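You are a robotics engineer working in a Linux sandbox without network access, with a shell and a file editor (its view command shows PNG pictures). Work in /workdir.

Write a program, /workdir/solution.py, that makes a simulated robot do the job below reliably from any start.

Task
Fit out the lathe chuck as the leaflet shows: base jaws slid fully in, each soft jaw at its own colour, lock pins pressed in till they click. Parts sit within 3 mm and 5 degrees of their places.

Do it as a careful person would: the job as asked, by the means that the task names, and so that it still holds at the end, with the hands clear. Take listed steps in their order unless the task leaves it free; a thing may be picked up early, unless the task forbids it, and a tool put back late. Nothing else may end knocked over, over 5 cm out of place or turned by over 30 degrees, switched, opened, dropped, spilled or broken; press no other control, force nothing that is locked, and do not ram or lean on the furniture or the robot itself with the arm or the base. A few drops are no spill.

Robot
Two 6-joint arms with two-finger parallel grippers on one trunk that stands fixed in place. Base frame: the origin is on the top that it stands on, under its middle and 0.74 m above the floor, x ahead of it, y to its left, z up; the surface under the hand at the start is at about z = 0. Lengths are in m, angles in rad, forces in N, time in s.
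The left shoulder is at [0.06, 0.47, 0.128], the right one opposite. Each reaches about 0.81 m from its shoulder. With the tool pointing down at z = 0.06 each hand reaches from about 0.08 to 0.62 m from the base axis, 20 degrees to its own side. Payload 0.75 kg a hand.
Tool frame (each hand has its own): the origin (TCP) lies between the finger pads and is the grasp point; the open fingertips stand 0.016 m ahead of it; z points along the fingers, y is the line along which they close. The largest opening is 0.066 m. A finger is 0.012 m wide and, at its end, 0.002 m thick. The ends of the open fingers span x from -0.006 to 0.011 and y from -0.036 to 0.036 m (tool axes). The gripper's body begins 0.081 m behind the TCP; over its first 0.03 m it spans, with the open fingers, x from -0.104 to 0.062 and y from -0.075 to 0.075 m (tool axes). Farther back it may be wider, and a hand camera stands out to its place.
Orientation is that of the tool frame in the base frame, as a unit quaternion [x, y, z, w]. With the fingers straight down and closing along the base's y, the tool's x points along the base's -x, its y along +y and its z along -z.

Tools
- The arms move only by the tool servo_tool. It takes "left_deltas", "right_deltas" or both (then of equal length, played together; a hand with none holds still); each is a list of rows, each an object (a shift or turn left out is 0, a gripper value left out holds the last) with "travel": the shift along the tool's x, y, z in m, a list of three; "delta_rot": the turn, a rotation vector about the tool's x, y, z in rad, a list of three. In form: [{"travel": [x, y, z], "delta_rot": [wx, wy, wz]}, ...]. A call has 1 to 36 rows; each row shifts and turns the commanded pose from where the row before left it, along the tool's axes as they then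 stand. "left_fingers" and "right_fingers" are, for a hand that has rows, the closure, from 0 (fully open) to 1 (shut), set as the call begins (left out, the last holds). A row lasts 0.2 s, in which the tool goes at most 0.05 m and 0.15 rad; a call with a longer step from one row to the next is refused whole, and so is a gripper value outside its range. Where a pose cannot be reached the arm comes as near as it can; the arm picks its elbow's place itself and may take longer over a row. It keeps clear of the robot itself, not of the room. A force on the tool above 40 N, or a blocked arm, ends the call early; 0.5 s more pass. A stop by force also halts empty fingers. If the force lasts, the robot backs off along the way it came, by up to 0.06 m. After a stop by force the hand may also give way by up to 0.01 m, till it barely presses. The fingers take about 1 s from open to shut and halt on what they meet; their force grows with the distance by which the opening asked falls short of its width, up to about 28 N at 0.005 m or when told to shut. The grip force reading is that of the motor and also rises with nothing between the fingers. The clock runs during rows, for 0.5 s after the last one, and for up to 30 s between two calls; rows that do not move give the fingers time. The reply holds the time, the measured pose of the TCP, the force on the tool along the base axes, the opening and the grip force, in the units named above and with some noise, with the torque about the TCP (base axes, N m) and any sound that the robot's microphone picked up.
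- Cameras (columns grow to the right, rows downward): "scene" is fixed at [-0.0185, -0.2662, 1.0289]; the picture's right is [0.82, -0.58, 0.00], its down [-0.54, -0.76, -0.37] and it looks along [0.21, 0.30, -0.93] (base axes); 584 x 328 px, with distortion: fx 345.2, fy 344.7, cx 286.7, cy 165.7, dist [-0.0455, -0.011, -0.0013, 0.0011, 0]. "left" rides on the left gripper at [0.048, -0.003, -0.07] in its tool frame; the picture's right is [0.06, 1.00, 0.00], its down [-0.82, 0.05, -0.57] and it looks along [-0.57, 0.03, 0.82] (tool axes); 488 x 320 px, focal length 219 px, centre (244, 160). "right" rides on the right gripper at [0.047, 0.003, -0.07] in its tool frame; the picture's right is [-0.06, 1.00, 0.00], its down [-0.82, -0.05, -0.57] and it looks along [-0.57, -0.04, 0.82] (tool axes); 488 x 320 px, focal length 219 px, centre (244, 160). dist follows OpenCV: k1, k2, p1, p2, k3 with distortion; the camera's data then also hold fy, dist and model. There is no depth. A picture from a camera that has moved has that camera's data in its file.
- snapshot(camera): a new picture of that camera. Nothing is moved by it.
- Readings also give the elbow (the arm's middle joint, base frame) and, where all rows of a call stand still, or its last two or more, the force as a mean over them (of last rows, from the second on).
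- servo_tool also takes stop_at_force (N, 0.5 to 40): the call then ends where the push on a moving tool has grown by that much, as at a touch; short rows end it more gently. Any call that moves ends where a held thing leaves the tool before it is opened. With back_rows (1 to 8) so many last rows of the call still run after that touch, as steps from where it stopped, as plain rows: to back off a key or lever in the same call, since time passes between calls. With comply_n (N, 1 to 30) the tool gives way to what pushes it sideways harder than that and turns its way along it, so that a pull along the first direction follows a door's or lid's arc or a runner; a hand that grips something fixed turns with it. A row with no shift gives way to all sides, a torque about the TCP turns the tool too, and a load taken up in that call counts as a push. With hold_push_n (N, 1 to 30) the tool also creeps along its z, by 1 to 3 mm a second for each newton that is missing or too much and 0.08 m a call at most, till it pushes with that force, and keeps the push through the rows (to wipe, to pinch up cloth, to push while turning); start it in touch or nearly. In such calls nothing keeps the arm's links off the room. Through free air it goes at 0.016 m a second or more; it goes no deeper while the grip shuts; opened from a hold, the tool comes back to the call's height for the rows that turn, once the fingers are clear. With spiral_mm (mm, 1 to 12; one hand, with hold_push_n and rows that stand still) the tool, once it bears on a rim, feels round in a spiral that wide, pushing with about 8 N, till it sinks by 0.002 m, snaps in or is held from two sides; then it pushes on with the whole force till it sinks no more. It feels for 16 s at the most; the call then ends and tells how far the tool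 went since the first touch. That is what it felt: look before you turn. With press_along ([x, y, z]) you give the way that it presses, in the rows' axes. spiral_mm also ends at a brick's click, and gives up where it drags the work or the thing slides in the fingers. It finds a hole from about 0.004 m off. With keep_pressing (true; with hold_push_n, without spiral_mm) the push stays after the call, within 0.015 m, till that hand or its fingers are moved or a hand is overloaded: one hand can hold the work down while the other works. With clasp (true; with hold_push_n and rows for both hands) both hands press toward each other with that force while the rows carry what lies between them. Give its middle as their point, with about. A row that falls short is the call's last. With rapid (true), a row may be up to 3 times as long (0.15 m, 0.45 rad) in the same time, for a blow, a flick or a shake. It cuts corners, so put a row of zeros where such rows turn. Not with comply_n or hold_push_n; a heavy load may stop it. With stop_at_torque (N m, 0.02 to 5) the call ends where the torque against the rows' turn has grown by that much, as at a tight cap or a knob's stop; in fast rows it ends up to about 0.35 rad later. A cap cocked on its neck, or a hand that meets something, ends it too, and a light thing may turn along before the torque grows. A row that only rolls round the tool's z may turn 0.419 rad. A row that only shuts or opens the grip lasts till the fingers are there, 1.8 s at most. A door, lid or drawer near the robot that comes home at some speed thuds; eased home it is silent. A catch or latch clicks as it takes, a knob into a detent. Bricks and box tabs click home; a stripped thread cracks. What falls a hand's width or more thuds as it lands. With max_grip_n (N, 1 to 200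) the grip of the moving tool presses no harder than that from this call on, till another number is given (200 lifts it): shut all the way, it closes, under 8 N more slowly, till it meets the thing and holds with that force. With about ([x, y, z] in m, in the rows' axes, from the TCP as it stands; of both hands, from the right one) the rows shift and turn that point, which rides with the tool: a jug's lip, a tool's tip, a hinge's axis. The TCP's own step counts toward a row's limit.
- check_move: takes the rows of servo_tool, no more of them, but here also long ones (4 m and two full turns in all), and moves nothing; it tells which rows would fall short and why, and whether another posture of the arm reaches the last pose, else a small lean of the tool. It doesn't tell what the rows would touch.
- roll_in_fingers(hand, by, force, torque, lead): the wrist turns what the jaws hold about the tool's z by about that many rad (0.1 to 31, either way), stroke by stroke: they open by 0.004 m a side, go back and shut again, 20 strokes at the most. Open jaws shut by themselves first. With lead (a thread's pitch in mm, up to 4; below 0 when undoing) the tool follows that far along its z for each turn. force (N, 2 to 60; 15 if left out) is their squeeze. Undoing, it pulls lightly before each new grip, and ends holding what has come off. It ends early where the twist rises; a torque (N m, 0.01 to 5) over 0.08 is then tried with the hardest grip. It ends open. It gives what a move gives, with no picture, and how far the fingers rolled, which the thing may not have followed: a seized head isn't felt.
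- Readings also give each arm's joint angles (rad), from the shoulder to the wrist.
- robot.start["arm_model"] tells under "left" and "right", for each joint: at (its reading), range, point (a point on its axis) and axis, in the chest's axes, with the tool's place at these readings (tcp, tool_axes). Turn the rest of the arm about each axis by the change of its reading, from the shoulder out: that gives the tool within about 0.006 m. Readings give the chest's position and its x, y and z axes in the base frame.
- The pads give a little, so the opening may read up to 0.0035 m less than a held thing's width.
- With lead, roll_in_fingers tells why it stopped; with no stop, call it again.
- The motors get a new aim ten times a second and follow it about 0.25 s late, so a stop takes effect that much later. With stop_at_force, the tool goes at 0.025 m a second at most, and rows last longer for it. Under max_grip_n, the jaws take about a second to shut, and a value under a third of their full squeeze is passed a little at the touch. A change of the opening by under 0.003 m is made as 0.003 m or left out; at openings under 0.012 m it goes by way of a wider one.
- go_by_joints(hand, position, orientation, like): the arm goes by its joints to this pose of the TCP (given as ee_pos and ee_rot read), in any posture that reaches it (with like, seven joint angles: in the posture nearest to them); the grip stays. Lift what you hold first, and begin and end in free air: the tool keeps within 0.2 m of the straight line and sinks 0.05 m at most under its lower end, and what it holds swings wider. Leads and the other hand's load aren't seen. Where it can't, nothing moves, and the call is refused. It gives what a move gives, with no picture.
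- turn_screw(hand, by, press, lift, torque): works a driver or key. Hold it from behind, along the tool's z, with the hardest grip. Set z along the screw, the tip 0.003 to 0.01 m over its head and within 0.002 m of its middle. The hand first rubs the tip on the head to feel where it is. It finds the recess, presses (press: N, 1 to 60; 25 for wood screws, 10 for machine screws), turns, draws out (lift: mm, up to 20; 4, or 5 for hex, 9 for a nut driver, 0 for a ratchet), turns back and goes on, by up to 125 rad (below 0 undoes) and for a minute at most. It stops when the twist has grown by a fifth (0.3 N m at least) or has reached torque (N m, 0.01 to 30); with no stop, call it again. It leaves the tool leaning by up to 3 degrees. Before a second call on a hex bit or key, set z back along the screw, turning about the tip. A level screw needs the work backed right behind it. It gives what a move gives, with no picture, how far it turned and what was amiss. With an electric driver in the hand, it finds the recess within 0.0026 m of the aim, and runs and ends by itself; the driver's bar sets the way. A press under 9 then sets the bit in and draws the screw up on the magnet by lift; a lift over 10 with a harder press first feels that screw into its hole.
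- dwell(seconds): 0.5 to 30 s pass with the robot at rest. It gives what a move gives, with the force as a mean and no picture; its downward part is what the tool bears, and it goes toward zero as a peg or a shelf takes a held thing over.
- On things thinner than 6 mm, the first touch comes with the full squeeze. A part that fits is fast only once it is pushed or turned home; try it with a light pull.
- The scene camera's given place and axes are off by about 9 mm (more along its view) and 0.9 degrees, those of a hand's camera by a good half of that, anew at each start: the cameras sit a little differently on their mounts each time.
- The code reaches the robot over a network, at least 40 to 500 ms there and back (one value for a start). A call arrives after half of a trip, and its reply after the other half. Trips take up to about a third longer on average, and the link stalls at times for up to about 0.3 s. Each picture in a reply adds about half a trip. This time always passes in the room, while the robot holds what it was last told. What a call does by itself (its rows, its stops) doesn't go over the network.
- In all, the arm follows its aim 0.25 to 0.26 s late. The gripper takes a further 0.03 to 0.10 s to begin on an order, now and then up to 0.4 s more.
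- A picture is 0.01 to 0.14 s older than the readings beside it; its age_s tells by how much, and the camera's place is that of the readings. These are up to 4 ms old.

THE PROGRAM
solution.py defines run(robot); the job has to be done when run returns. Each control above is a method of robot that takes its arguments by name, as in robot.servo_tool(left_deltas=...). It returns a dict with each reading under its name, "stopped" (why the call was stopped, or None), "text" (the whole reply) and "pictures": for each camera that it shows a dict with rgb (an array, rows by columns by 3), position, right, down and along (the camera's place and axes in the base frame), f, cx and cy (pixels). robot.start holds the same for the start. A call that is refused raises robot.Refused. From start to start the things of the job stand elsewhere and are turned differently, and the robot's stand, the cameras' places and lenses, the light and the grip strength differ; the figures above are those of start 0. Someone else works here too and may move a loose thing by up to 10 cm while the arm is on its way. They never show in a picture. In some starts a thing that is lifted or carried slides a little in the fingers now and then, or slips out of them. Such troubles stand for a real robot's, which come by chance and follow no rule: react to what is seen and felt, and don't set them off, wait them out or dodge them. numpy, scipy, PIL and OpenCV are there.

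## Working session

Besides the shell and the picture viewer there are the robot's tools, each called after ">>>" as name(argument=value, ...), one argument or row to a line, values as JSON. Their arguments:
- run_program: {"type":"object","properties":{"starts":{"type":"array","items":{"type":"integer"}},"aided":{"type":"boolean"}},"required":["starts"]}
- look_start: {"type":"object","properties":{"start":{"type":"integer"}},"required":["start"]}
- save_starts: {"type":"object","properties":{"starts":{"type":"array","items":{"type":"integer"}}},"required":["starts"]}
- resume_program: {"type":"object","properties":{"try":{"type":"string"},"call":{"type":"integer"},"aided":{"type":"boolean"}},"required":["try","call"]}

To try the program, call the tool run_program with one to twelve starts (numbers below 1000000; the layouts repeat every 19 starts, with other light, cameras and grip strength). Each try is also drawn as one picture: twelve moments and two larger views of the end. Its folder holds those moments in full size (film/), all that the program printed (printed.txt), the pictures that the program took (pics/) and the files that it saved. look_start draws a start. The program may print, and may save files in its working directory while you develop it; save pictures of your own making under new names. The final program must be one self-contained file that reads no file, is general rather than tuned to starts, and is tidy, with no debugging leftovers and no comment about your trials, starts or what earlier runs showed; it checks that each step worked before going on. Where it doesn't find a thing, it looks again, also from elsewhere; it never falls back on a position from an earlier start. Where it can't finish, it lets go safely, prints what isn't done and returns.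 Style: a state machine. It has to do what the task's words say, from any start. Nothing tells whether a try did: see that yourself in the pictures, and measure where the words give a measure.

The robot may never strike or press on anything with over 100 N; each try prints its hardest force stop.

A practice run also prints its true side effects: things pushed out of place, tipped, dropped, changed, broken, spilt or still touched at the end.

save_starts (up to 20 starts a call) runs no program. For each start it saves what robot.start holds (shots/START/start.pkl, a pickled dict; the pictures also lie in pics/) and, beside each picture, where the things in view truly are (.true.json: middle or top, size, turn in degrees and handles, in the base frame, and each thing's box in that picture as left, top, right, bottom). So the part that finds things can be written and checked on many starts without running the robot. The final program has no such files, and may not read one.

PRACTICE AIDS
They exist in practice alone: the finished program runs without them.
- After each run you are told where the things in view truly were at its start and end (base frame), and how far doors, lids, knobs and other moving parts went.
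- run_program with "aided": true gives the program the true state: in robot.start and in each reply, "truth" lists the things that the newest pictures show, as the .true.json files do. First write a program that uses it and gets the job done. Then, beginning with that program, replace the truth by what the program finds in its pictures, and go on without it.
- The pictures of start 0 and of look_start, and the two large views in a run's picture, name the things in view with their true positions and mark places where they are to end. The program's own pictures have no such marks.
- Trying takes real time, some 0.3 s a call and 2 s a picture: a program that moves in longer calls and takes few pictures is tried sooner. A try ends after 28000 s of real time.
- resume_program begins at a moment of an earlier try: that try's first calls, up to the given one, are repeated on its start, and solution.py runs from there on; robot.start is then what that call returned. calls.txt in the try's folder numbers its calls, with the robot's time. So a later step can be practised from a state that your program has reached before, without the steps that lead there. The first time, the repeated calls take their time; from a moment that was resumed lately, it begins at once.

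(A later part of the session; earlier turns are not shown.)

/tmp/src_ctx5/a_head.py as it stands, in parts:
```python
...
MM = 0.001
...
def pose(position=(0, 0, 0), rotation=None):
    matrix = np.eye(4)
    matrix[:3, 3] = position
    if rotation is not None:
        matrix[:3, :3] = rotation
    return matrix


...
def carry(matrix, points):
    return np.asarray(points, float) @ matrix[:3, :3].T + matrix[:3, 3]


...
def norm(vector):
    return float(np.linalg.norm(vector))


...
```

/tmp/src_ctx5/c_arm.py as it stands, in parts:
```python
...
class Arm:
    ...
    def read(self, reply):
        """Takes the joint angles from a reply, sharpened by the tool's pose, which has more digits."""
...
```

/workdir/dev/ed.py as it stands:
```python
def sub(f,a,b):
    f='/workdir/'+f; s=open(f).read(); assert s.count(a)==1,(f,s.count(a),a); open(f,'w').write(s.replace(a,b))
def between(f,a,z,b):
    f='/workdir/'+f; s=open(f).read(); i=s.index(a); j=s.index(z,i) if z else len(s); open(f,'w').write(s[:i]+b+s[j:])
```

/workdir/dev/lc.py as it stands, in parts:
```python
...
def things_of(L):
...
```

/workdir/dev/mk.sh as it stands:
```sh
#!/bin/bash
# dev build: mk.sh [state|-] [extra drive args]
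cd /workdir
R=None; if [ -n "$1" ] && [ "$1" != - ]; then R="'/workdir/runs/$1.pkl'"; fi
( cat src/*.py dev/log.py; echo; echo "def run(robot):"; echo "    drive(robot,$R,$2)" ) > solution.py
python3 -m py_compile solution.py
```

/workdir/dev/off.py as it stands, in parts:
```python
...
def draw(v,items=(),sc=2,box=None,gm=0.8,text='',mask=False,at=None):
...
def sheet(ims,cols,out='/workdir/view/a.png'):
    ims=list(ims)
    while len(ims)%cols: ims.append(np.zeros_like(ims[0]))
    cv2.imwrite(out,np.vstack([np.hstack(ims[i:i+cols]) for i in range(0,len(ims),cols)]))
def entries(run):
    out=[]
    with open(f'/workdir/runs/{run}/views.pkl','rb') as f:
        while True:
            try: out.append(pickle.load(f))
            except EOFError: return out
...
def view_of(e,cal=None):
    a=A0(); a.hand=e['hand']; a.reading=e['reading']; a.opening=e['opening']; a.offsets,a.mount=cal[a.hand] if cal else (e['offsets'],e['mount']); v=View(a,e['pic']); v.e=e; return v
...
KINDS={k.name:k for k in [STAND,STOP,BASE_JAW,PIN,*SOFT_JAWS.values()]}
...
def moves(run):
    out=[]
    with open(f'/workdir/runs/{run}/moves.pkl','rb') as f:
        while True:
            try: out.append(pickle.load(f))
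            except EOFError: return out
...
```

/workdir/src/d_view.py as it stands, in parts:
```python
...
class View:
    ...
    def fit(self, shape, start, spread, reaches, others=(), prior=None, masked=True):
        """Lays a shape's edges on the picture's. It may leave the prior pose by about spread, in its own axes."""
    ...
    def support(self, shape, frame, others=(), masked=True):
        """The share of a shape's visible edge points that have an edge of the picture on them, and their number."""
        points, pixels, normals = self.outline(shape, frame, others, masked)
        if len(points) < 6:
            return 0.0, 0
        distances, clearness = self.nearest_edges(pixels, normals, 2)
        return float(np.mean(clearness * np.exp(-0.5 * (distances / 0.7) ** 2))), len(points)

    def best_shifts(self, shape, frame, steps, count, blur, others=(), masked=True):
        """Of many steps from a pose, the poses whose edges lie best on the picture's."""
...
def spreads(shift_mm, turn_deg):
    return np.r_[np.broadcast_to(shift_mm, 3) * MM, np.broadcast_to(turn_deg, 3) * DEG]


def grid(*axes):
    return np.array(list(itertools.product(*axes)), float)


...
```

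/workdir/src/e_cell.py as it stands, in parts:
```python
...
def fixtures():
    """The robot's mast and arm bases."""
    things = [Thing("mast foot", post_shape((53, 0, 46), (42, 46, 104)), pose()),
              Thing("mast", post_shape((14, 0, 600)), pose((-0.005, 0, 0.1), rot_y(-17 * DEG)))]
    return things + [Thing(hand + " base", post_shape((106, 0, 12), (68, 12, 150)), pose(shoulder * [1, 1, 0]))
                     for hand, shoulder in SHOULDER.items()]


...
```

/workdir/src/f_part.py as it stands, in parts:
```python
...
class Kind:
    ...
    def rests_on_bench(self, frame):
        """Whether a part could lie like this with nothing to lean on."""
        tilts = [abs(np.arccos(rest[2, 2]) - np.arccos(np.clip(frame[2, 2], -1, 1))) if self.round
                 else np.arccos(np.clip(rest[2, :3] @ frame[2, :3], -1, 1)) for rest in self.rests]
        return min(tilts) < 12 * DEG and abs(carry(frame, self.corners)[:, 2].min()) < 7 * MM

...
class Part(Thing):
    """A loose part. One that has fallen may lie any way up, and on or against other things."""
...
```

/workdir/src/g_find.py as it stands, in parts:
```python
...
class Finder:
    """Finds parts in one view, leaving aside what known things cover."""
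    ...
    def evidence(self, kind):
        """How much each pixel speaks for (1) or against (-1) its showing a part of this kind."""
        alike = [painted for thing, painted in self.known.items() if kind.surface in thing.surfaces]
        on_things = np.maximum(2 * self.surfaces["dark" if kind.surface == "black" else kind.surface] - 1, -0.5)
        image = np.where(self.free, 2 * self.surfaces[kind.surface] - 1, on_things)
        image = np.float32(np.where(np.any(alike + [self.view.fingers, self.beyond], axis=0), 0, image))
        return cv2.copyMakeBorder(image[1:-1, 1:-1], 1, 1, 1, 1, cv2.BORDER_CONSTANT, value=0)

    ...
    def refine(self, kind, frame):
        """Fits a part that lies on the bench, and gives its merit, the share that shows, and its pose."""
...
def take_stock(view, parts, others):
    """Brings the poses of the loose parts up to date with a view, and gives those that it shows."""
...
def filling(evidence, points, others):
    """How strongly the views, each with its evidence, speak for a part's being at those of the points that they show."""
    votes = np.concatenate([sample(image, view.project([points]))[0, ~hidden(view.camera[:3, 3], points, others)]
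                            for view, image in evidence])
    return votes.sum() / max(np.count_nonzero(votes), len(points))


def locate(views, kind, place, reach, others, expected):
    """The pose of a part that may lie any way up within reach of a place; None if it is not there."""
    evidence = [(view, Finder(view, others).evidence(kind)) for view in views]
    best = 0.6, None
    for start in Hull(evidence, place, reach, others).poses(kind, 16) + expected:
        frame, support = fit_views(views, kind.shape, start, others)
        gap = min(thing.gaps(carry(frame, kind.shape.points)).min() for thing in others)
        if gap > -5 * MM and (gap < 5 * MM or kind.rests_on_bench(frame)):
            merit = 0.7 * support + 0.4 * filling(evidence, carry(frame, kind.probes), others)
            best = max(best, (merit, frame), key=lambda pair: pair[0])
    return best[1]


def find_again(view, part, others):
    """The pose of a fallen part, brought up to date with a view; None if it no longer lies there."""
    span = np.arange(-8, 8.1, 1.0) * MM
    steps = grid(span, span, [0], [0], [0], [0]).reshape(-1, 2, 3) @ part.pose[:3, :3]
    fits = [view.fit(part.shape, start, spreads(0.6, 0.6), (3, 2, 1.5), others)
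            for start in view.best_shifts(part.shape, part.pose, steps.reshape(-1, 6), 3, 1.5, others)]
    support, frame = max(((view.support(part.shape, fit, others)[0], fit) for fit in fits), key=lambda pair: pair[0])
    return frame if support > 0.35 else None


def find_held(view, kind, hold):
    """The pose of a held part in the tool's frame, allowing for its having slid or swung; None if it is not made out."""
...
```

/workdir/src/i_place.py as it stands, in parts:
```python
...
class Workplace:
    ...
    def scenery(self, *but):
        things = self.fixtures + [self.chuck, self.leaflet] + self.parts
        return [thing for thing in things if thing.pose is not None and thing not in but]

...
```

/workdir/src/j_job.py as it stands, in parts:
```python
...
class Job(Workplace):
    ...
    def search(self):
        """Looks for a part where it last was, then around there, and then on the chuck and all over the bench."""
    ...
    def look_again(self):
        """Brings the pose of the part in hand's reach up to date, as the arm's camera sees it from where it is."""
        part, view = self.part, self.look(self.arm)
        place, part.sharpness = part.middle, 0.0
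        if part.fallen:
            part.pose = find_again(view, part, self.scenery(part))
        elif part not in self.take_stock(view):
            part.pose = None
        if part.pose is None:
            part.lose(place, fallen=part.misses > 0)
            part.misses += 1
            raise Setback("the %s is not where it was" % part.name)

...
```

View /workdir/view/a.png

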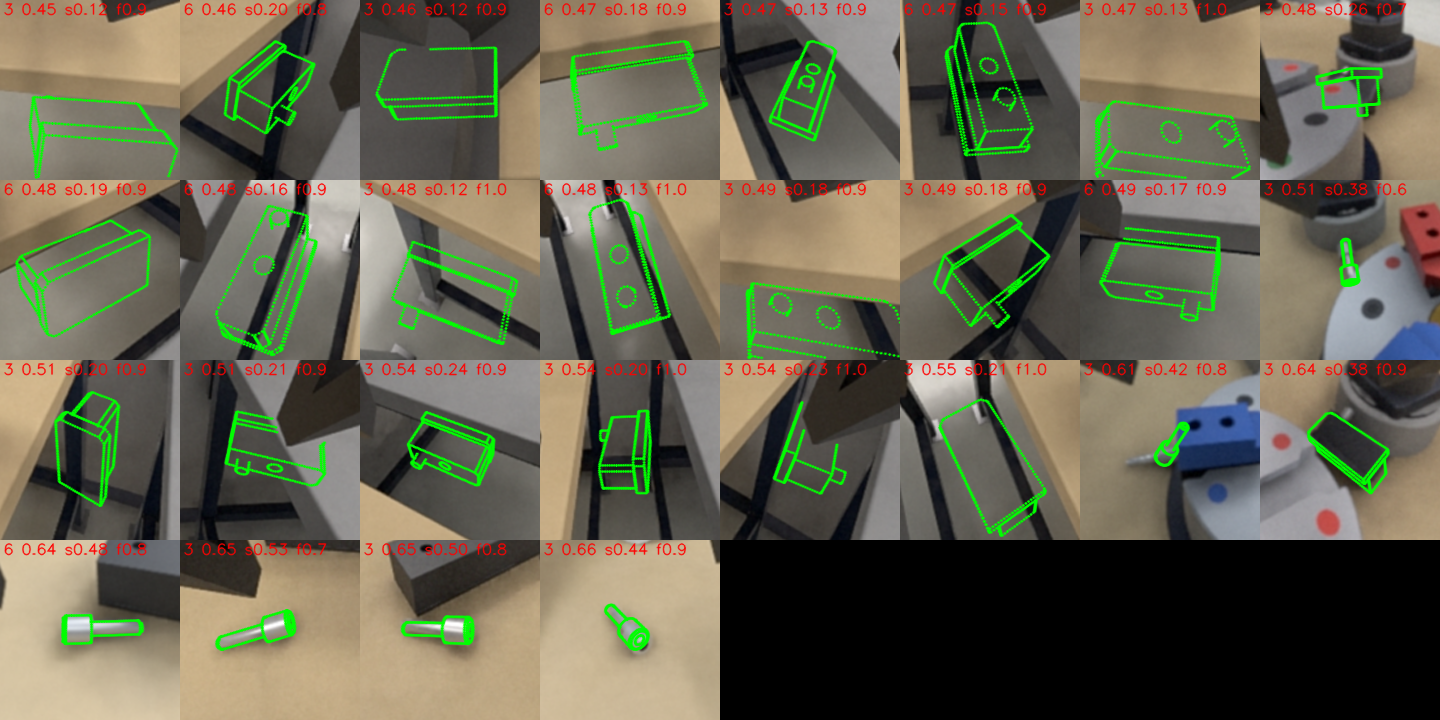

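```bash
cd /workdir; cat > /tmp/e.py <<'E'
exec(open('/workdir/dev/ed.py').read())
sub('src/g_find.py',"    best = 0.6, None\n","    best = 0.48, None\n")
sub('src/g_find.py',"        if gap > -5 * MM and (gap < 5 * MM or kind.rests_on_bench(frame)):","        if support > 0.32 and gap > -5 * MM and (gap < 5 * MM or kind.rests_on_bench(frame)):")
sub('src/g_find.py','''    """The pose of a fallen part, brought up to date with a view; None if it no longer lies there."""''','''    """The pose of a part that may lie any way up or in deep shade, by a new view; None if it no longer lies there."""''')
sub('src/g_find.py',"""    return frame if support > 0.35 else None
""","""    filled = filling([(view, Finder(view, others).evidence(part.kind))], carry(frame, part.kind.probes), others)
    return frame if support > 0.35 and filled > -0.2 else None
""")
sub('src/j_job.py',"""        if part.fallen:
            part.pose = find_again(view, part, self.scenery(part))
        elif part not in self.take_stock(view):
            part.pose = None
""","""        if part.fallen or part not in self.take_stock(view) and part.pose is not None:
            part.pose = find_again(view, part, self.scenery(part))
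""")
E
python3 /tmp/e.py
cat > /tmp/n.py <<'E'
exec(open('/workdir/dev/lc.py').read().split("if __name__")[0])
import re
# every view taken in approach/nudge: does find_again agree?
for f in sorted(glob.glob('/workdir/runs/02[12]_*/log.txt'))+sorted(glob.glob('/workdir/runs/019_*/log.txt')):
    run=f.split('/')[-2]; L=open(f).read(); idx=[int(m[1])-1 for m in re.finditer(r' v(\d+) t=\d+ SETBACK in \w+ the .* is not where it was',L)]
    if not idx: continue
    E=entries(run)
    for i in idx:
        e=E[i]; v=view_of(e); p=e['parts'][e['part']]; part=Part(KINDS[p[0]]); part.pose=p[1]
        others=things_of([(q[0],q[1]) for k,q in enumerate(e['parts']) if q[1] is not None and k!=e['part']]+[('chuck',e['chuck']),('leaflet',e['leaflet'])])+fixtures()
        r=find_again(v,part,others); fr=part.pose if r is None else r
        print(run,i,p[0],None if r is None else (r-part.pose)[:3,3]/MM,'%.2f'%v.support(part.shape,fr,others)[0],'%.2f'%filling([(v,Finder(v,others).evidence(part.kind))],carry(fr,part.kind.probes),others))
        ims=globals().setdefault('ims',[]); ims.append(draw(v,[(part.shape,fr)],1.0,box=180,at=part.middle,text='%s %d %s'%(run[-2:],i,r is not None)))
sheet(ims,8)
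E
python3 /tmp/n.py
```

```text
021_start22 74 lock pin [ 0.25 -0.94  0.07] 0.57 0.63
021_start22 78 lock pin [ 0.08  1.29 -0.09] 0.65 0.70
021_start31 55 base jaw None 0.00 -1.00
022_start36 45 base jaw None 0.00 -1.00
022_start36 69 lock pin None 0.08 -0.11
022_start37 31 work stop None 0.00 -1.00
022_start46 77 lock pin None 0.19 0.56
022_start46 87 lock pin [-0.15  0.51 -0.  ] 0.61 0.23
022_start46 137 lock pin [-0.37  0.77 -0.08] 0.64 0.82
022_start46 147 lock pin [-0.82  0.31  0.06] 0.61 0.82
022_start46 157 lock pin [-0.89  0.54 -0.15] 0.61 0.81
019_start10 156 lock pin [ 1.24 -3.98 -0.06] 0.57 0.45
019_start10 165 lock pin [ 2.45 -3.05 -0.23] 0.62 0.46
019_start10 172 lock pin [ 2.04 -2.99  0.04] 0.60 0.46
019_start10 179 lock pin [ 2.19 -2.66 -0.21] 0.56 0.46
019_start10 186 lock pin [ 1.85 -3.09 -0.02] 0.61 0.41
019_start10 193 lock pin [ 2.08 -2.55 -0.22] 0.65 0.45
019_start10 200 lock pin [ 1.83 -3.39 -0.01] 0.64 0.43
019_start10 207 lock pin [ 2.03 -3.12  0.06] 0.71 0.45
019_start10 214 lock pin [ 2.04 -2.96 -0.03] 0.63 0.45
019_start6 279 base jaw None 0.13 -0.18
```

View /workdir/view/a.png

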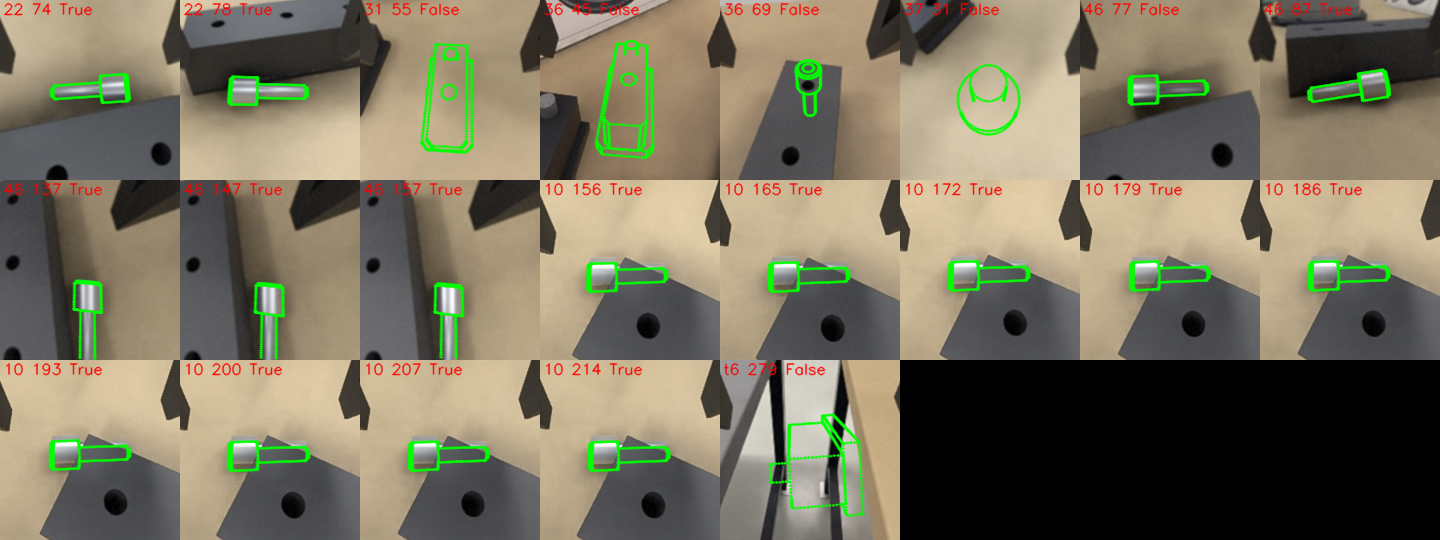

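```bash
cd /workdir; cat > /tmp/e.py <<'E'
exec(open('/workdir/dev/ed.py').read())
between('src/g_find.py','def find_again(','def find_held(','''def find_again(view, part, others):
    """The pose of a part that has fallen or lies in deep shade, by a new view; None if it no longer lies there."""
    finder, span = Finder(view, others), np.arange(-8, 8.1, 1.0) * MM
    if part.fallen:
        steps = grid(span, span, [0], [0], [0], [0]).reshape(-1, 2, 3) @ part.pose[:3, :3]
        starts = view.best_shifts(part.shape, part.pose, steps.reshape(-1, 6), 3, 1.5, others) + [part.pose]
        fits = [view.fit(part.shape, start, spreads(0.6, 0.6), (3, 2, 1.5), others) for start in starts]
    else:
        fits = [finder.refine(part.kind, part.pose).pose]
    support, frame = max(((view.support(part.shape, fit, others)[0], fit) for fit in fits), key=lambda pair: pair[0])
    filled = filling([(view, finder.evidence(part.kind))], carry(frame, part.kind.probes), others)
    return frame if support > 0.35 and filled > -0.2 else None


''')
E
python3 /tmp/e.py; python3 /tmp/n.py
```

```text
021_start22 74 lock pin [ 0.22 -1.04  0.53] 0.57 0.62
021_start22 78 lock pin [0.15 1.48 0.2 ] 0.65 0.69
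021_start31 55 base jaw None 0.00 -1.00
022_start36 45 base jaw None 0.00 -1.00
022_start36 69 lock pin None 0.08 -0.11
022_start37 31 work stop None 0.00 -1.00
022_start46 77 lock pin [-0.63  1.46  0.17] 0.57 0.51
022_start46 87 lock pin [-0.31  0.3   0.34] 0.58 0.27
022_start46 137 lock pin [-0.38  0.79 -0.15] 0.63 0.82
022_start46 147 lock pin [-0.82  0.34  0.18] 0.60 0.81
022_start46 157 lock pin [-1.02  0.65  0.19] 0.60 0.80
019_start10 156 lock pin [-0.6  -0.84  0.04] 0.58 0.64
019_start10 165 lock pin [ 0.62 -0.03  0.01] 0.61 0.68
019_start10 172 lock pin [ 0.1   0.23 -0.  ] 0.68 0.66
019_start10 179 lock pin [ 0.29  0.34 -0.06] 0.65 0.67
019_start10 186 lock pin [-0.03  0.05 -0.05] 0.64 0.64
019_start10 193 lock pin [ 0.37  0.32 -0.01] 0.73 0.64
019_start10 200 lock pin [-0.03 -0.15  0.04] 0.68 0.64
019_start10 207 lock pin [ 0.06 -0.01  0.01] 0.75 0.67
019_start10 214 lock pin [ 0.06  0.2  -0.01] 0.70 0.66
019_start6 279 base jaw None 0.13 -0.18
```

```bash
cd /workdir; cat > /tmp/n.py <<'E'
exec(open('/workdir/dev/off.py').read())
import re
for f in sorted(glob.glob('/workdir/runs/0*/log.txt')):
    run=f.split('/')[-2]; L=open(f).read()
    if 'TORTURE' in L or run<'013': continue
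    ms=list(re.finditer(r'(\d+) v\d+ t=\d+ SETBACK in (\w+) the (\w+) arm was stopped: stopped in row (\d+).*held thing left.*\n.* recover .*\| (.*)',L))
    if not ms: continue
    try: M={m[0]:m for m in moves(run)}; d=pickle.load(open(glob.glob(f'/workdir/runs/{run}/state*.pkl')[0],'rb'))
    except Exception: continue
    for m in ms:
        c=int(m[1]); k,rep=M[c][1:3]; h=m[3]; p=np.array(rep[h+'_ee_pos'])
        print(run,m[2],m[5],'row',m[4],'of',len(k[h+'_deltas']),'dist to chuck %.0f z %.0f'%(norm((p-d['chuck'][:3,3])[:2])/MM,p[2]/MM))
E
python3 /tmp/n.py
```

```text
018_start2 bring lock pin row 8 of 36 dist to chuck 360 z 236
018_start5 bring base jaw row 5 of 20 dist to chuck 200 z 113
018_start8 bring work stop row 6 of 26 dist to chuck 251 z 105
018_start8 bring lock pin row 21 of 36 dist to chuck 212 z 219
018_start9 bring base jaw row 4 of 31 dist to chuck 145 z 173
018_start9 bring base jaw row 4 of 36 dist to chuck 179 z 143
021_start21 bring base jaw row 4 of 36 dist to chuck 222 z 141
021_start31 bring work stop row 19 of 36 dist to chuck 161 z 213
021_start31 bring red soft jaw row 9 of 36 dist to chuck 186 z 151
021_start32 bring lock pin row 4 of 32 dist to chuck 267 z 148
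022_start36 bring lock pin row 6 of 30 dist to chuck 207 z 148
022_start37 bring red soft jaw row 4 of 23 dist to chuck 174 z 146
022_start37 bring lock pin row 10 of 26 dist to chuck 383 z 208
022_start45 bring lock pin row 9 of 31 dist to chuck 456 z 217
```

```bash
cd /workdir; for f in runs/01[5-9]_*/log.txt; do python3 - "$f" <<'E'
import sys,re
f=sys.argv[1]; L=open(f).read().split('\n')
for i,l in enumerate(L):
    if 'TORTURE' in l:
        nxt=[x for x in L[i:i+12] if ' search ' in x][:1]
        if nxt and 'lock pin' in nxt[0].split('|')[1]:
            loc=[x.strip()[:110] for x in L[i:i+14] if 'locate' in x][:2]
            print(f.split('/')[1],l.strip(),re.sub(r'\s+',' ',' '.join(loc)).replace('locate lock pin','').replace('array',''))
E
done | cut -c1-230
```

```text
019_start10 TORTURE at r 75  [133, 134, 135] [309.1 -24.2 85. ] 60.0 -> None cpu 4.7  [137, 138, 139] [ 120.3 -112.1 15. ] 40.0 -> (([ 115.5, -111.6, 7.5]), 'up', ([
019_start4 TORTURE at r 43  [60, 61, 62] [164.1 27.3 85. ] 60.0 -> None cpu 2.3  [64, 65, 66] [ 77.1 -10.1 15. ] 40.0 -> (([68. , -8.8, 6.8]), 'up', ([-0.1, 1. , 
019_start4 TORTURE at r 52  [76, 77, 78] [226.1 6.1 85. ] 60.0 -> None cpu 4.4  [80, 81, 82] [219. -71.7 15. ] 40.0 -> (([212.1, -65.2, 7.7]), 'up', ([-1. , -0.
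019_start4 TORTURE at r 56  [114, 115, 116] [253.4 38.6 85. ] 60.0 -> None cpu 3.5  [118, 119, 120] [285.5 -14.9 15. ] 40.0 -> (([281. , -22.8, 8.2]), 'up', ([0.8, 0
```

```bash
cd /workdir; dev/mk.sh - "(0,0,0),2600"
```

```text
(no output)
```

>>> run_program(
  starts=[47,48,49,50,51,52,53,54,55,56,57,58],
)

```text
start 47: the program ran to its end; ended at 782 s after 346 calls; force stops 0; side effects: none; picture: runs/023_start47/film.png
truly, at the start (base frame, m): brass work stop middle [0.203, 0.341, 0.022], turned -113.0 degrees; base jaw middle [0.086, 0.076, 0.02], turned -72.0 degrees; red soft jaw middle [0.14, -0.133, 0.012], turned 98.0 degrees; base jaw middle [0.281, 0.144, 0.02], turned 73.0 degrees; blue soft jaw middle [0.248, -0.166, 0.012], turned 169.0 degrees; base jaw middle [0.351, 0.171, 0.02], turned 107.0 degrees; green soft jaw middle [0.022, -0.206, 0.012], turned 169.0 degrees; lock pin middle [0.104, -0.341, 0.007], turned 149.0 degrees; lock pin middle [0.326, -0.255, 0.007], turned -19.0 degrees; oil can middle [0.62, 0.5, 0.093], turned -70.0 degrees; black pin stand middle [0.173, -0.317, 0.02], turned -96.0 degrees
truly, at the end (base frame, m): brass work stop middle [0.245, 0.0, 0.076], turned -5.0 degrees; red soft jaw middle [0.193, 0.0, 0.092], turned -180.0 degrees; base jaw middle [0.191, 0.0, 0.074], turned -180.0 degrees; blue soft jaw middle [0.271, -0.045, 0.092], turned -60.0 degrees; base jaw middle [0.272, -0.047, 0.074], turned -60.0 degrees; green soft jaw middle [0.271, 0.045, 0.092], turned 60.0 degrees; lock pin middle [0.271, -0.045, 0.097], turned -41.0 degrees; lock pin middle [0.271, 0.045, 0.097], turned 136.0 degrees; lock pin middle [0.193, 0.0, 0.097], turned -51.0 degrees; black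 pin stand middle [0.173, -0.317, 0.02], turned -96.0 degrees; safety goggles middle [0.62, -0.5, 0.037], turned -102.0 degrees; oil can middle [0.62, 0.5, 0.093], turned -70.0 degrees
++++++++++ search relay

start 48: the program ran to its end; ended at 907 s after 411 calls; force stops 0; side effects: none; picture: runs/023_start48/film.png
truly, at the start (base frame, m): brass work stop middle [0.115, 0.247, 0.022], turned 168.0 degrees; base jaw middle [0.193, 0.159, 0.02], turned -49.0 degrees; red soft jaw middle [0.34, -0.103, 0.012], turned 83.0 degrees; base jaw middle [0.307, 0.219, 0.02], turned 15.0 degrees; blue soft jaw middle [0.428, -0.039, 0.012], turned 85.0 degrees; base jaw middle [0.319, 0.323, 0.02], turned -85.0 degrees; green soft jaw middle [0.083, -0.071, 0.012], turned 16.0 degrees; lock pin middle [0.158, -0.239, 0.007], turned 32.0 degrees; lock pin middle [0.319, -0.203, 0.007], turned -56.0 degrees; lock pin middle [0.444, -0.246, 0.007], turned -117.0 degrees; black pin stand middle [0.227, -0.264, 0.02], turned -89.0 degrees; leaflet middle [0.62, 0.048, 0.133], turned -88.0 degrees
truly, at the end (base frame, m): brass work stop middle [0.295, 0.05, 0.076], turned -52.0 degrees; base jaw middle [0.24, 0.05, 0.074], turned -180.0 degrees; red soft jaw middle [0.243, 0.051, 0.092], turned -180.0 degrees; base jaw middle [0.322, 0.003, 0.074], turned -60.0 degrees; blue soft jaw middle [0.321, 0.006, 0.092], turned -60.0 degrees; base jaw middle [0.322, 0.097, 0.074], turned 60.0 degrees; green soft jaw middle [0.321, 0.095, 0.092], turned 60.0 degrees; lock pin middle [0.242, 0.051, 0.097], turned -44.0 degrees; lock pin middle [0.321, 0.095, 0.097], turned -63.0 degrees; lock pin middle [0.321, 0.005, 0.097], turned -48.0 degrees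; black pin stand middle [0.227, -0.264, 0.02], turned -89.0 degrees; safety goggles middle [0.67, -0.45, 0.037], turned -102.0 degrees
++++++++++ search [143 approach: base jaw is not where it was] search relay relay

start 49: the program ran to its end; ended at 904 s after 403 calls; force stops 0; side effects: none; picture: runs/023_start49/film.png
truly, at the start (base frame, m): brass work stop middle [0.284, 0.316, 0.022], turned -14.0 degrees; base jaw middle [0.076, 0.281, 0.02], turned 138.0 degrees; red soft jaw middle [0.26, -0.228, 0.012], turned -124.0 degrees; base jaw middle [0.201, 0.238, 0.02], turned -89.0 degrees; blue soft jaw middle [0.373, -0.124, 0.012], turned -156.0 degrees; base jaw middle [0.444, 0.099, 0.02], turned 39.0 degrees; green soft jaw middle [0.131, -0.107, 0.012], turned -11.0 degrees; lock pin middle [0.206, -0.259, 0.007], turned 7.0 degrees; lock pin middle [0.299, -0.341, 0.007], turned -123.0 degrees; lock pin middle [0.428, -0.215, 0.007], turned -92.0 degrees; black pin stand middle [0.26, -0.3, 0.02], turned -96.0 degrees; leaflet middle [0.606, -0.069, 0.133], turned -85.0 degrees
truly, at the end (base frame, m): brass work stop middle [0.295, 0.05, 0.076], turned 64.0 degrees; base jaw middle [0.322, 0.097, 0.074], turned 60.0 degrees; red soft jaw middle [0.243, 0.05, 0.092], turned -180.0 degrees; base jaw middle [0.241, 0.05, 0.074], turned -180.0 degrees; blue soft jaw middle [0.32, 0.005, 0.092], turned -60.0 degrees; base jaw middle [0.322, 0.003, 0.074], turned -60.0 degrees; green soft jaw middle [0.321, 0.096, 0.092], turned 60.0 degrees; lock pin middle [0.321, 0.005, 0.097], turned -150.0 degrees; lock pin middle [0.243, 0.051, 0.097], turned -153.0 degrees; lock pin middle [0.321, 0.096, 0.097], turned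 -138.0 degrees; black pin stand middle [0.26, -0.3, 0.02], turned -96.0 degrees; safety goggles middle [0.67, -0.45, 0.037], turned -102.0 degrees
++++++++++ search search relay relay relay

start 50: the program ran to its end; ended at 1035 s after 438 calls; force stops 0; side effects: none; picture: runs/023_start50/film.png
truly, at the start (base frame, m): brass work stop middle [0.449, 0.348, 0.022], turned -67.0 degrees; base jaw middle [0.115, 0.147, 0.02], turned -48.0 degrees; red soft jaw middle [0.292, -0.176, 0.012], turned -40.0 degrees; base jaw middle [0.24, 0.197, 0.02], turned -64.0 degrees; blue soft jaw middle [0.437, -0.178, 0.012], turned -53.0 degrees; base jaw middle [0.432, 0.115, 0.02], turned -38.0 degrees; green soft jaw middle [0.098, -0.139, 0.012], turned 170.0 degrees; lock pin middle [0.201, -0.286, 0.007], turned -130.0 degrees; lock pin middle [0.341, -0.31, 0.007], turned -76.0 degrees; lock pin middle [0.4, -0.283, 0.007], turned 134.0 degrees; black pin stand middle [0.305, -0.255, 0.02], turned -90.0 degrees; leaflet middle [0.605, 0.021, 0.133], turned -84.0 degrees; safety goggles middle [0.67, -0.45, 0.037], turned -102.0 degrees
truly, at the end (base frame, m): brass work stop middle [0.295, 0.05, 0.076], turned 101.0 degrees; base jaw middle [0.322, 0.097, 0.074], turned 60.0 degrees; red soft jaw middle [0.243, 0.05, 0.092], turned -180.0 degrees; base jaw middle [0.241, 0.05, 0.074], turned -180.0 degrees; blue soft jaw middle [0.321, 0.004, 0.092], turned -60.0 degrees; base jaw middle [0.323, 0.003, 0.074], turned -60.0 degrees; green soft jaw middle [0.32, 0.095, 0.092], turned 60.0 degrees; lock pin middle [0.243, 0.051, 0.097], turned -97.0 degrees; lock pin middle [0.322, 0.004, 0.097], turned -72.0 degrees; lock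 pin middle [0.321, 0.095, 0.097], turned -138.0 degrees; black pin stand middle [0.306, -0.253, 0.02], turned -91.0 degrees; safety goggles middle [0.67, -0.45, 0.037], turned -102.0 degrees
++++++++++ search relay relay [348 bring: right row 5 (right hand): DROP search relay [393 insert: lock pin at red is blocked] push_home

start 51: the program ran to its end; ended at 903 s after 383 calls; force stops 0; side effects: none; picture: runs/023_start51/film.png
truly, at the start (base frame, m): brass work stop middle [0.342, 0.354, 0.022], turned 26.0 degrees; base jaw middle [0.033, 0.266, 0.02], turned 47.0 degrees; red soft jaw middle [0.064, 0.083, 0.012], turned -93.0 degrees; base jaw middle [0.155, 0.335, 0.02], turned -62.0 degrees; blue soft jaw middle [0.331, 0.048, 0.012], turned 21.0 degrees; base jaw middle [0.322, 0.243, 0.02], turned 114.0 degrees; green soft jaw middle [0.065, -0.074, 0.012], turned 166.0 degrees; lock pin middle [0.143, -0.193, 0.007], turned 91.0 degrees; lock pin middle [0.253, -0.112, 0.007], turned -133.0 degrees; lock pin middle [0.331, -0.105, 0.007], turned 28.0 degrees; safety goggles middle [0.57, -0.35, 0.037], turned -102.0 degrees; leaflet middle [0.535, 0.133, 0.133], turned -97.0 degrees; black pin stand middle [0.221, -0.202, 0.02], turned -94.0 degrees; oil can middle [0.57, 0.65, 0.093], turned -70.0 degrees
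truly, at the end (base frame, m): brass work stop middle [0.195, 0.15, 0.076], turned 58.0 degrees; base jaw middle [0.222, 0.197, 0.074], turned 60.0 degrees; red soft jaw middle [0.143, 0.15, 0.092], turned -180.0 degrees; base jaw middle [0.141, 0.15, 0.074], turned -180.0 degrees; blue soft jaw middle [0.221, 0.105, 0.092], turned -60.0 degrees; base jaw middle [0.222, 0.103, 0.074], turned -60.0 degrees; green soft jaw middle [0.221, 0.195, 0.092], turned 60.0 degrees; lock pin middle [0.221, 0.105, 0.097], turned -148.0 degrees; lock pin middle [0.221, 0.195, 0.097], turned -93.0 degrees; lock pin middle [0.143, 0.15, 0.097], turned -73.0 degrees; safety goggles middle [0.57, -0.35, 0.037], turned -102.0 degrees; black pin stand middle [0.222, -0.2, 0.02], turned -95.0 degrees; oil can middle [0.57, 0.65, 0.093], turned -70.0 degrees
++++++++++ [113 bring: left row 8 (left hand): DROP search relay push_home

start 52: the program ran to its end; ended at 921 s after 446 calls; force stops 0; side effects: none; picture: runs/023_start52/film.png
truly, at the start (base frame, m): brass work stop middle [0.049, 0.252, 0.022], turned 88.0 degrees; base jaw middle [0.132, 0.151, 0.02], turned -156.0 degrees; red soft jaw middle [0.333, -0.118, 0.012], turned -55.0 degrees; base jaw middle [0.337, 0.263, 0.02], turned 16.0 degrees; blue soft jaw middle [0.419, -0.059, 0.012], turned -80.0 degrees; base jaw middle [0.436, 0.088, 0.02], turned 90.0 degrees; green soft jaw middle [0.195, -0.145, 0.012], turned -115.0 degrees; lock pin middle [0.272, -0.337, 0.007], turned -125.0 degrees; lock pin middle [0.358, -0.187, 0.007], turned 67.0 degrees; lock pin middle [0.451, -0.266, 0.007], turned -4.0 degrees; black pin stand middle [0.338, -0.243, 0.02], turned -81.0 degrees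; leaflet middle [0.62, 0.134, 0.133], turned -94.0 degrees
truly, at the end (base frame, m): brass work stop middle [0.295, 0.05, 0.076], turned -121.0 degrees; red soft jaw middle [0.243, 0.05, 0.092], turned -180.0 degrees; base jaw middle [0.322, 0.003, 0.074], turned -60.0 degrees; blue soft jaw middle [0.321, 0.005, 0.092], turned -60.0 degrees; base jaw middle [0.322, 0.097, 0.074], turned 60.0 degrees; green soft jaw middle [0.32, 0.095, 0.092], turned 60.0 degrees; lock pin middle [0.321, 0.095, 0.097], turned -67.0 degrees; lock pin middle [0.243, 0.05, 0.097], turned 139.0 degrees; lock pin middle [0.321, 0.005, 0.097], turned -60.0 degrees; black pin stand middle [0.339, -0.243, 0.02], turned -81.0 degrees; safety goggles middle [0.67, -0.45, 0.037], turned -102.0 degrees
++++++++++ search relay [335 insert: lock pin at blue is blocked] [346 insert: lock pin at blue is blocked] [357 insert: lock pin at blue is blocked] relay push_home

start 53: the program ran to its end; ended at 1035 s after 428 calls; force stops 0; side effects: none; picture: runs/023_start53/film.png
truly, at the start (base frame, m): brass work stop middle [0.156, 0.234, 0.022], turned 177.0 degrees; base jaw middle [0.103, 0.003, 0.02], turned 25.0 degrees; red soft jaw middle [0.237, -0.19, 0.012], turned 46.0 degrees; base jaw middle [0.276, 0.137, 0.02], turned -116.0 degrees; blue soft jaw middle [0.338, -0.193, 0.012], turned -138.0 degrees; base jaw middle [0.37, 0.232, 0.02], turned -97.0 degrees; green soft jaw middle [0.12, -0.192, 0.012], turned 30.0 degrees; lock pin middle [0.258, -0.407, 0.007], turned 119.0 degrees; lock pin middle [0.3, -0.281, 0.007], turned 151.0 degrees; lock pin middle [0.461, -0.375, 0.007], turned -126.0 degrees; black pin stand middle [0.4, -0.324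, 0.02], turned -122.0 degrees
truly, at the end (base frame, m): brass work stop middle [0.295, -0.05, 0.076], turned 20.0 degrees; base jaw middle [0.241, -0.05, 0.074], turned -180.0 degrees; red soft jaw middle [0.243, -0.05, 0.092], turned -180.0 degrees; base jaw middle [0.322, -0.003, 0.074], turned 60.0 degrees; blue soft jaw middle [0.321, -0.095, 0.092], turned -60.0 degrees; base jaw middle [0.322, -0.097, 0.074], turned -60.0 degrees; green soft jaw middle [0.321, -0.005, 0.092], turned 60.0 degrees; lock pin middle [0.243, -0.05, 0.097], turned -44.0 degrees; lock pin middle [0.321, -0.005, 0.097], turned -47.0 degrees; lock pin middle [0.321, -0.095, 0.097], turned -50.0 degrees; black pin stand middle [0.401, -0.322, 0.02], turned -124.0 degrees; safety goggles middle [0.67, -0.55, 0.037], turned -102.0 degrees
++++++++++ relay nudge search nudge search [405 insert: lock pin at blue is blocked]

start 54: the program ran to its end; ended at 915 s after 402 calls; force stops 0; side effects: none; picture: runs/023_start54/film.png
truly, at the start (base frame, m): brass work stop middle [0.452, 0.232, 0.022], turned 79.0 degrees; base jaw middle [0.176, 0.31, 0.02], turned -165.0 degrees; red soft jaw middle [0.439, -0.061, 0.012], turned -165.0 degrees; base jaw middle [0.344, 0.163, 0.02], turned 46.0 degrees; blue soft jaw middle [0.368, -0.157, 0.012], turned 19.0 degrees; base jaw middle [0.317, 0.314, 0.02], turned 107.0 degrees; green soft jaw middle [0.172, -0.073, 0.012], turned 100.0 degrees; lock pin middle [0.178, -0.299, 0.007], turned 101.0 degrees; lock pin middle [0.312, -0.25, 0.007], turned 67.0 degrees; lock pin middle [0.349, -0.356, 0.032], turned -96.0 degrees; black pin stand middle [0.304, -0.351, 0.02], turned -96.0 degrees; leaflet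 middle [0.623, 0.079, 0.133], turned -82.0 degrees
truly, at the end (base frame, m): brass work stop middle [0.295, 0.0, 0.076], turned -57.0 degrees; base jaw middle [0.322, 0.047, 0.074], turned 60.0 degrees; red soft jaw middle [0.243, 0.0, 0.092], turned -180.0 degrees; base jaw middle [0.241, 0.0, 0.074], turned -180.0 degrees; blue soft jaw middle [0.321, -0.045, 0.092], turned -60.0 degrees; base jaw middle [0.322, -0.047, 0.074], turned -60.0 degrees; green soft jaw middle [0.321, 0.045, 0.092], turned 60.0 degrees; lock pin middle [0.321, -0.045, 0.097], turned -59.0 degrees; lock pin middle [0.243, 0.0, 0.097], turned -165.0 degrees; lock pin middle [0.321, 0.045, 0.097], turned 60.0 degrees; black pin stand middle [0.304, -0.351, 0.02], turned -96.0 degrees; safety goggles middle [0.67, -0.5, 0.037], turned -102.0 degrees
++++++++++ search [80 approach: work stop is not where it was] search [244 insert: green soft jaw is blocked] [338 insert: lock pin at red is blocked]

start 55: the program ran to its end; ended at 906 s after 362 calls; force stops 0; side effects: none; picture: runs/023_start55/film.png
truly, at the start (base frame, m): brass work stop middle [0.283, 0.338, 0.022], turned 102.0 degrees; base jaw middle [0.122, 0.168, 0.02], turned 12.0 degrees; red soft jaw middle [0.321, -0.128, 0.012], turned -78.0 degrees; base jaw middle [0.442, 0.307, 0.02], turned 127.0 degrees; blue soft jaw middle [0.378, -0.056, 0.012], turned 9.0 degrees; base jaw middle [0.446, 0.156, 0.02], turned -43.0 degrees; green soft jaw middle [0.139, -0.048, 0.012], turned -9.0 degrees; lock pin middle [0.281, -0.281, 0.007], turned -77.0 degrees; lock pin middle [0.202, -0.175, 0.007], turned -121.0 degrees; lock pin middle [0.416, -0.125, 0.007], turned 33.0 degrees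; black pin stand middle [0.163, -0.209, 0.02], turned -105.0 degrees; leaflet middle [0.622, 0.076, 0.133], turned -88.0 degrees
truly, at the end (base frame, m): brass work stop middle [0.295, 0.1, 0.076], turned -25.0 degrees; base jaw middle [0.322, 0.053, 0.074], turned -60.0 degrees; red soft jaw middle [0.243, 0.1, 0.092], turned 180.0 degrees; base jaw middle [0.241, 0.1, 0.074], turned -180.0 degrees; blue soft jaw middle [0.321, 0.055, 0.092], turned -60.0 degrees; base jaw middle [0.322, 0.147, 0.074], turned 60.0 degrees; green soft jaw middle [0.32, 0.145, 0.092], turned 60.0 degrees; lock pin middle [0.321, 0.055, 0.097], turned -164.0 degrees; lock pin middle [0.321, 0.145, 0.097], turned -116.0 degrees; lock pin middle [0.243, 0.1, 0.097], turned -138.0 degrees; black pin stand middle [0.163, -0.209, 0.02], turned -105.0 degrees; safety goggles middle [0.67, -0.4, 0.037], turned -102.0 degrees
++++++++++ search search [74 approach: work stop is not where it was] search [278 approach: lock pin is not where it was] search push_home

start 56: the program ran to its end; ended at 912 s after 405 calls; force stops 0; side effects: none; picture: runs/023_start56/film.png
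truly, at the start (base frame, m): brass work stop middle [0.224, 0.272, 0.022], turned -4.0 degrees; base jaw middle [0.198, 0.195, 0.02], turned -177.0 degrees; red soft jaw middle [0.233, -0.128, 0.012], turned -96.0 degrees; base jaw middle [0.311, 0.266, 0.02], turned -77.0 degrees; blue soft jaw middle [0.362, -0.159, 0.012], turned 92.0 degrees; base jaw middle [0.39, 0.195, 0.02], turned -167.0 degrees; green soft jaw middle [0.116, -0.158, 0.012], turned -13.0 degrees; lock pin middle [0.178, -0.285, 0.007], turned 102.0 degrees; lock pin middle [0.312, -0.35, 0.007], turned -125.0 degrees; lock pin middle [0.381, -0.224, 0.007], turned 92.0 degrees; black pin stand middle [0.254, -0.263, 0.02], turned -82.0 degrees; leaflet middle [0.553, -0.047, 0.133], turned -85.0 degrees
truly, at the end (base frame, m): brass work stop middle [0.245, 0.05, 0.076], turned -34.0 degrees; base jaw middle [0.272, 0.003, 0.074], turned -60.0 degrees; red soft jaw middle [0.193, 0.05, 0.092], turned 180.0 degrees; blue soft jaw middle [0.271, 0.005, 0.092], turned -60.0 degrees; base jaw middle [0.191, 0.05, 0.074], turned 180.0 degrees; green soft jaw middle [0.271, 0.095, 0.092], turned 60.0 degrees; lock pin middle [0.193, 0.05, 0.097], turned -148.0 degrees; lock pin middle [0.271, 0.005, 0.097], turned -71.0 degrees; lock pin middle [0.271, 0.096, 0.097], turned -173.0 degrees; black pin stand middle [0.254, -0.263, 0.02], turned -82.0 degrees; safety goggles middle [0.62, -0.45, 0.037], turned -102.0 degrees; oil can middle [0.62, 0.55, 0.093], turned -70.0 degrees
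++++++++++ [92 approach: base jaw is not where it was] search [264 insert: lock pin at blue is blocked] relay [304 set_down: right row 7 (right hand): DROP search relay

start 57: the program ran to its end; ended at 804 s after 394 calls; force stops 0; side effects: none; picture: runs/023_start57/film.png
truly, at the start (base frame, m): brass work stop middle [0.27, 0.352, 0.022], turned -129.0 degrees; base jaw middle [0.102, 0.142, 0.02], turned -148.0 degrees; red soft jaw middle [0.222, -0.232, 0.012], turned -92.0 degrees; base jaw middle [0.284, 0.251, 0.02], turned -28.0 degrees; blue soft jaw middle [0.39, -0.081, 0.012], turned -85.0 degrees; base jaw middle [0.381, 0.039, 0.02], turned 127.0 degrees; green soft jaw middle [0.116, -0.141, 0.012], turned -3.0 degrees; lock pin middle [0.109, -0.31, 0.007], turned -164.0 degrees; lock pin middle [0.242, -0.399, 0.007], turned 159.0 degrees; lock pin middle [0.301, -0.364, 0.007], turned -71.0 degrees; leaflet middle [0.552, 0.076, 0.133], turned -91.0 degrees; black pin stand middle [0.255, -0.305, 0.02], turned -90.0 degrees; safety goggles middle [0.62, -0.5, 0.037], turned -102.0 degrees
truly, at the end (base frame, m): brass work stop middle [0.245, 0.0, 0.076], turned -24.0 degrees; base jaw middle [0.272, -0.047, 0.074], turned -60.0 degrees; red soft jaw middle [0.193, 0.001, 0.092], turned -180.0 degrees; base jaw middle [0.191, 0.0, 0.074], turned -180.0 degrees; blue soft jaw middle [0.271, -0.045, 0.092], turned -60.0 degrees; base jaw middle [0.272, 0.047, 0.074], turned 60.0 degrees; green soft jaw middle [0.27, 0.045, 0.092], turned 60.0 degrees; lock pin middle [0.193, 0.0, 0.097], turned -61.0 degrees; lock pin middle [0.271, -0.045, 0.097], turned -72.0 degrees; lock pin middle [0.271, 0.045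, 0.097], turned -71.0 degrees; black pin stand middle [0.255, -0.305, 0.02], turned -90.0 degrees; safety goggles middle [0.62, -0.5, 0.037], turned -102.0 degrees; oil can middle [0.62, 0.501, 0.093], turned -70.0 degrees
++++++++++ [142 insert: base jaw at red is blocked] relay push_home

start 58: the program ran to its end; ended at 969 s after 439 calls; force stops 0; side effects: none; picture: runs/023_start58/film.png
truly, at the start (base frame, m): brass work stop middle [0.433, 0.312, 0.022], turned 58.0 degrees; base jaw middle [0.17, 0.153, 0.02], turned -113.0 degrees; red soft jaw middle [0.146, -0.119, 0.012], turned -157.0 degrees; base jaw middle [0.314, 0.156, 0.02], turned 35.0 degrees; blue soft jaw middle [0.274, -0.14, 0.012], turned -108.0 degrees; base jaw middle [0.402, 0.075, 0.02], turned -53.0 degrees; green soft jaw middle [0.025, -0.142, 0.012], turned -178.0 degrees; lock pin middle [0.116, -0.294, 0.007], turned 27.0 degrees; lock pin middle [0.197, -0.227, 0.007], turned -166.0 degrees; lock pin middle [0.413, -0.281, 0.007], turned -113.0 degrees; black pin stand middle [0.36, -0.314, 0.02], turned -85.0 degrees; leaflet middle [0.587, 0.04, 0.133], turned -99.0 degrees; safety goggles middle [0.62, -0.5, 0.037], turned -102.0 degrees
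truly, at the end (base frame, m): brass work stop middle [0.245, 0.0, 0.076], turned 4.0 degrees; base jaw middle [0.191, 0.0, 0.074], turned -180.0 degrees; red soft jaw middle [0.193, 0.0, 0.092], turned 180.0 degrees; base jaw middle [0.272, -0.047, 0.074], turned -60.0 degrees; blue soft jaw middle [0.271, -0.045, 0.092], turned -60.0 degrees; green soft jaw middle [0.27, 0.045, 0.092], turned 60.0 degrees; lock pin middle [0.271, 0.045, 0.097], turned -92.0 degrees; lock pin middle [0.271, -0.045, 0.097], turned -180.0 degrees; lock pin middle [0.193, 0.0, 0.097], turned 60.0 degrees; black pin stand middle [0.36, -0.314, 0.02], turned -85.0 degrees; safety goggles middle [0.62, -0.5, 0.037], turned -102.0 degrees; oil can middle [0.62, 0.501, 0.093], turned -70.0 degrees
++++++++++ search [71 approach: work stop is not where it was] search [264 insert: lock pin at blue is blocked] relay nudge search relay push_home
```

```bash
cd /workdir; python3 - <<'E'
import glob,re
for f in sorted(glob.glob('runs/02[123]_*/log.txt')):
    L=open(f).read().split('\n'); out=[]; inp=False
    for l in L:
        if re.search(r't=\d+ press ',l): out.append('|'); inp=True
        elif re.search(r't=\d+ ',l): inp=False
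        if l.startswith('      #') and ('click' in l or 'snap' in l): out.append('C' if inp else 'c(%s)'%l.split()[1])
        m=re.search(r'push \d+ from  at \[\s*(\S+)\s+(\S+)\s+(\S+)\s*\].*F \[\s*(\S+)\s+(\S+)\s+(\S+)\s*\]',l)
        if m and inp: out.append('%.0f'%float(m[6]))
    print(f.split('/')[1],*out)
E
grep -h '^      #' runs/02[123]_*/log.txt | sed -e 's/^ *# [0-9]* //' -e 's/[-0-9.]\+/N/g' | cut -c1-150 | sort | uniq -c | sort -rn | head -20
```

```text
021_start20 | 12 C 6 14 | 11 9 C 12 | 7 9 C 12
021_start21 | 12 C 7 14 | 10 C 9 14 | 13 C 8 15
021_start22 | 12 C 5 12 | 10 7 C 12 | 7 C 8 13
021_start23 | 9 C 5 10 | 11 C 10 13 | 7 C 8 12
021_start24 | 9 11 13 | 7 C 7 12 | 12 C 6 13
021_start26 | 8 C 7 14 | 5 C 8 12 | 8 C 9 14
021_start27 | 10 C 10 12 | 9 10 C 13 | 8 C 11 14
021_start28 | 7 6 C 11 | 10 C 8 10 | 6 C 7 12
021_start29 | 12 C 10 14 | 12 C 8 12 | 8 C 7 12
021_start30 | 12 C 8 11 | 8 9 C 14 | 10 C 5 12
021_start31 | 13 C 7 13 | 11 8 C 12 | 10 C 6 14
021_start32 | 9 C 9 13 | 7 8 C 12 | 7 6 C 10
022_start35 | 8 C 5 16 | 11 C 9 13 | 12 C 10 14
022_start36 | 5 C 9 12 | 8 C 8 12 | 10 C 8 13
022_start37 | 5 C 9 11 | 8 C 8 12 | 7 C 6 14
022_start38 | 12 C 8 14 | 8 C 8 15 | 13 C 6 13
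022_start39 | 14 C 8 13 | 6 C 9 12 | 5 7 C 11
022_start40 | 11 C 7 12 | 13 C 7 12 | 9 9 C 12
022_start41 | 9 C 9 13 | 10 C 6 12 | 8 7 C 11
022_start42 | 8 7 C 11 | 11 C 6 12 | 5 C 7 16
022_start43 | 10 C 7 12 | 6 C 6 13 | 11 14 C 9
022_start44 | 12 C 8 10 | 12 C 10 14 | 11 C 8 13
022_start45 | 7 C 8 14 | 8 C 6 12 | 12 C 9 10
022_start46 | 11 C 8 11 | 3 C 7 10 | 7 C 7 13
023_start47 | 8 C 8 10 | 6 8 12 C 17 | 5 C 6 15
023_start48 | 13 C 12 16 | 12 C 6 10 | 10 10 C 13
023_start49 | 9 C 5 13 | 8 9 C 12 | 11 C 7 12
023_start50 | 11 C 8 13 | 9 7 C 13 | 8 C 6 11
023_start51 | 7 C 10 13 | 9 C 10 11 | 16 C 9 10
023_start52 | 13 8 C 13 | 9 10 C 11 | 8 C 8 12
023_start53 | 6 C 8 9 | 10 12 C 12 | 12 C 10 13
023_start54 | 5 3 C 8 | 6 8 C 11 | 11 C 10 15
023_start55 | 7 C 6 9 | 5 C 8 10 | 8 C 9 12
023_start56 | 6 C 9 12 | 9 C 9 12 | 6 C 6 12
023_start57 | 4 C 5 10 | 8 C 10 10 | 12 9 C 12
023_start58 | 9 C 8 13 | 15 C 8 12 | 9 C 6 12
    107 heard: snap
     12 stopped in row N (right hand): the held thing left the tool; the commanded pose is now the measured one
      6 stopped in row N (left hand): the held thing left the tool; the commanded pose is now the measured one
      5 stopped in row N (right hand): the force on the tool changed by as much as was asked; the commanded pose now lies on the row's line, as far along as t
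      4 stopped in row N (left hand): the force on the tool changed by as much as was asked; the commanded pose now lies on the row's line, as far along as th
      4 heard: thud stopped in row N (right hand): the held thing left the tool; the commanded pose is now the measured one
      3 right hand out of reach, approached as far as the arm can: row N (row N: the arm would meet the robot's body; short by N m and N rad)
      2 left hand out of reach, approached as far as the arm can: row N (row N: the arm is stretched; short by N m and N rad)
      2 heard: thud stopped in row N (left hand): the held thing left the tool; the commanded pose is now the measured one
```

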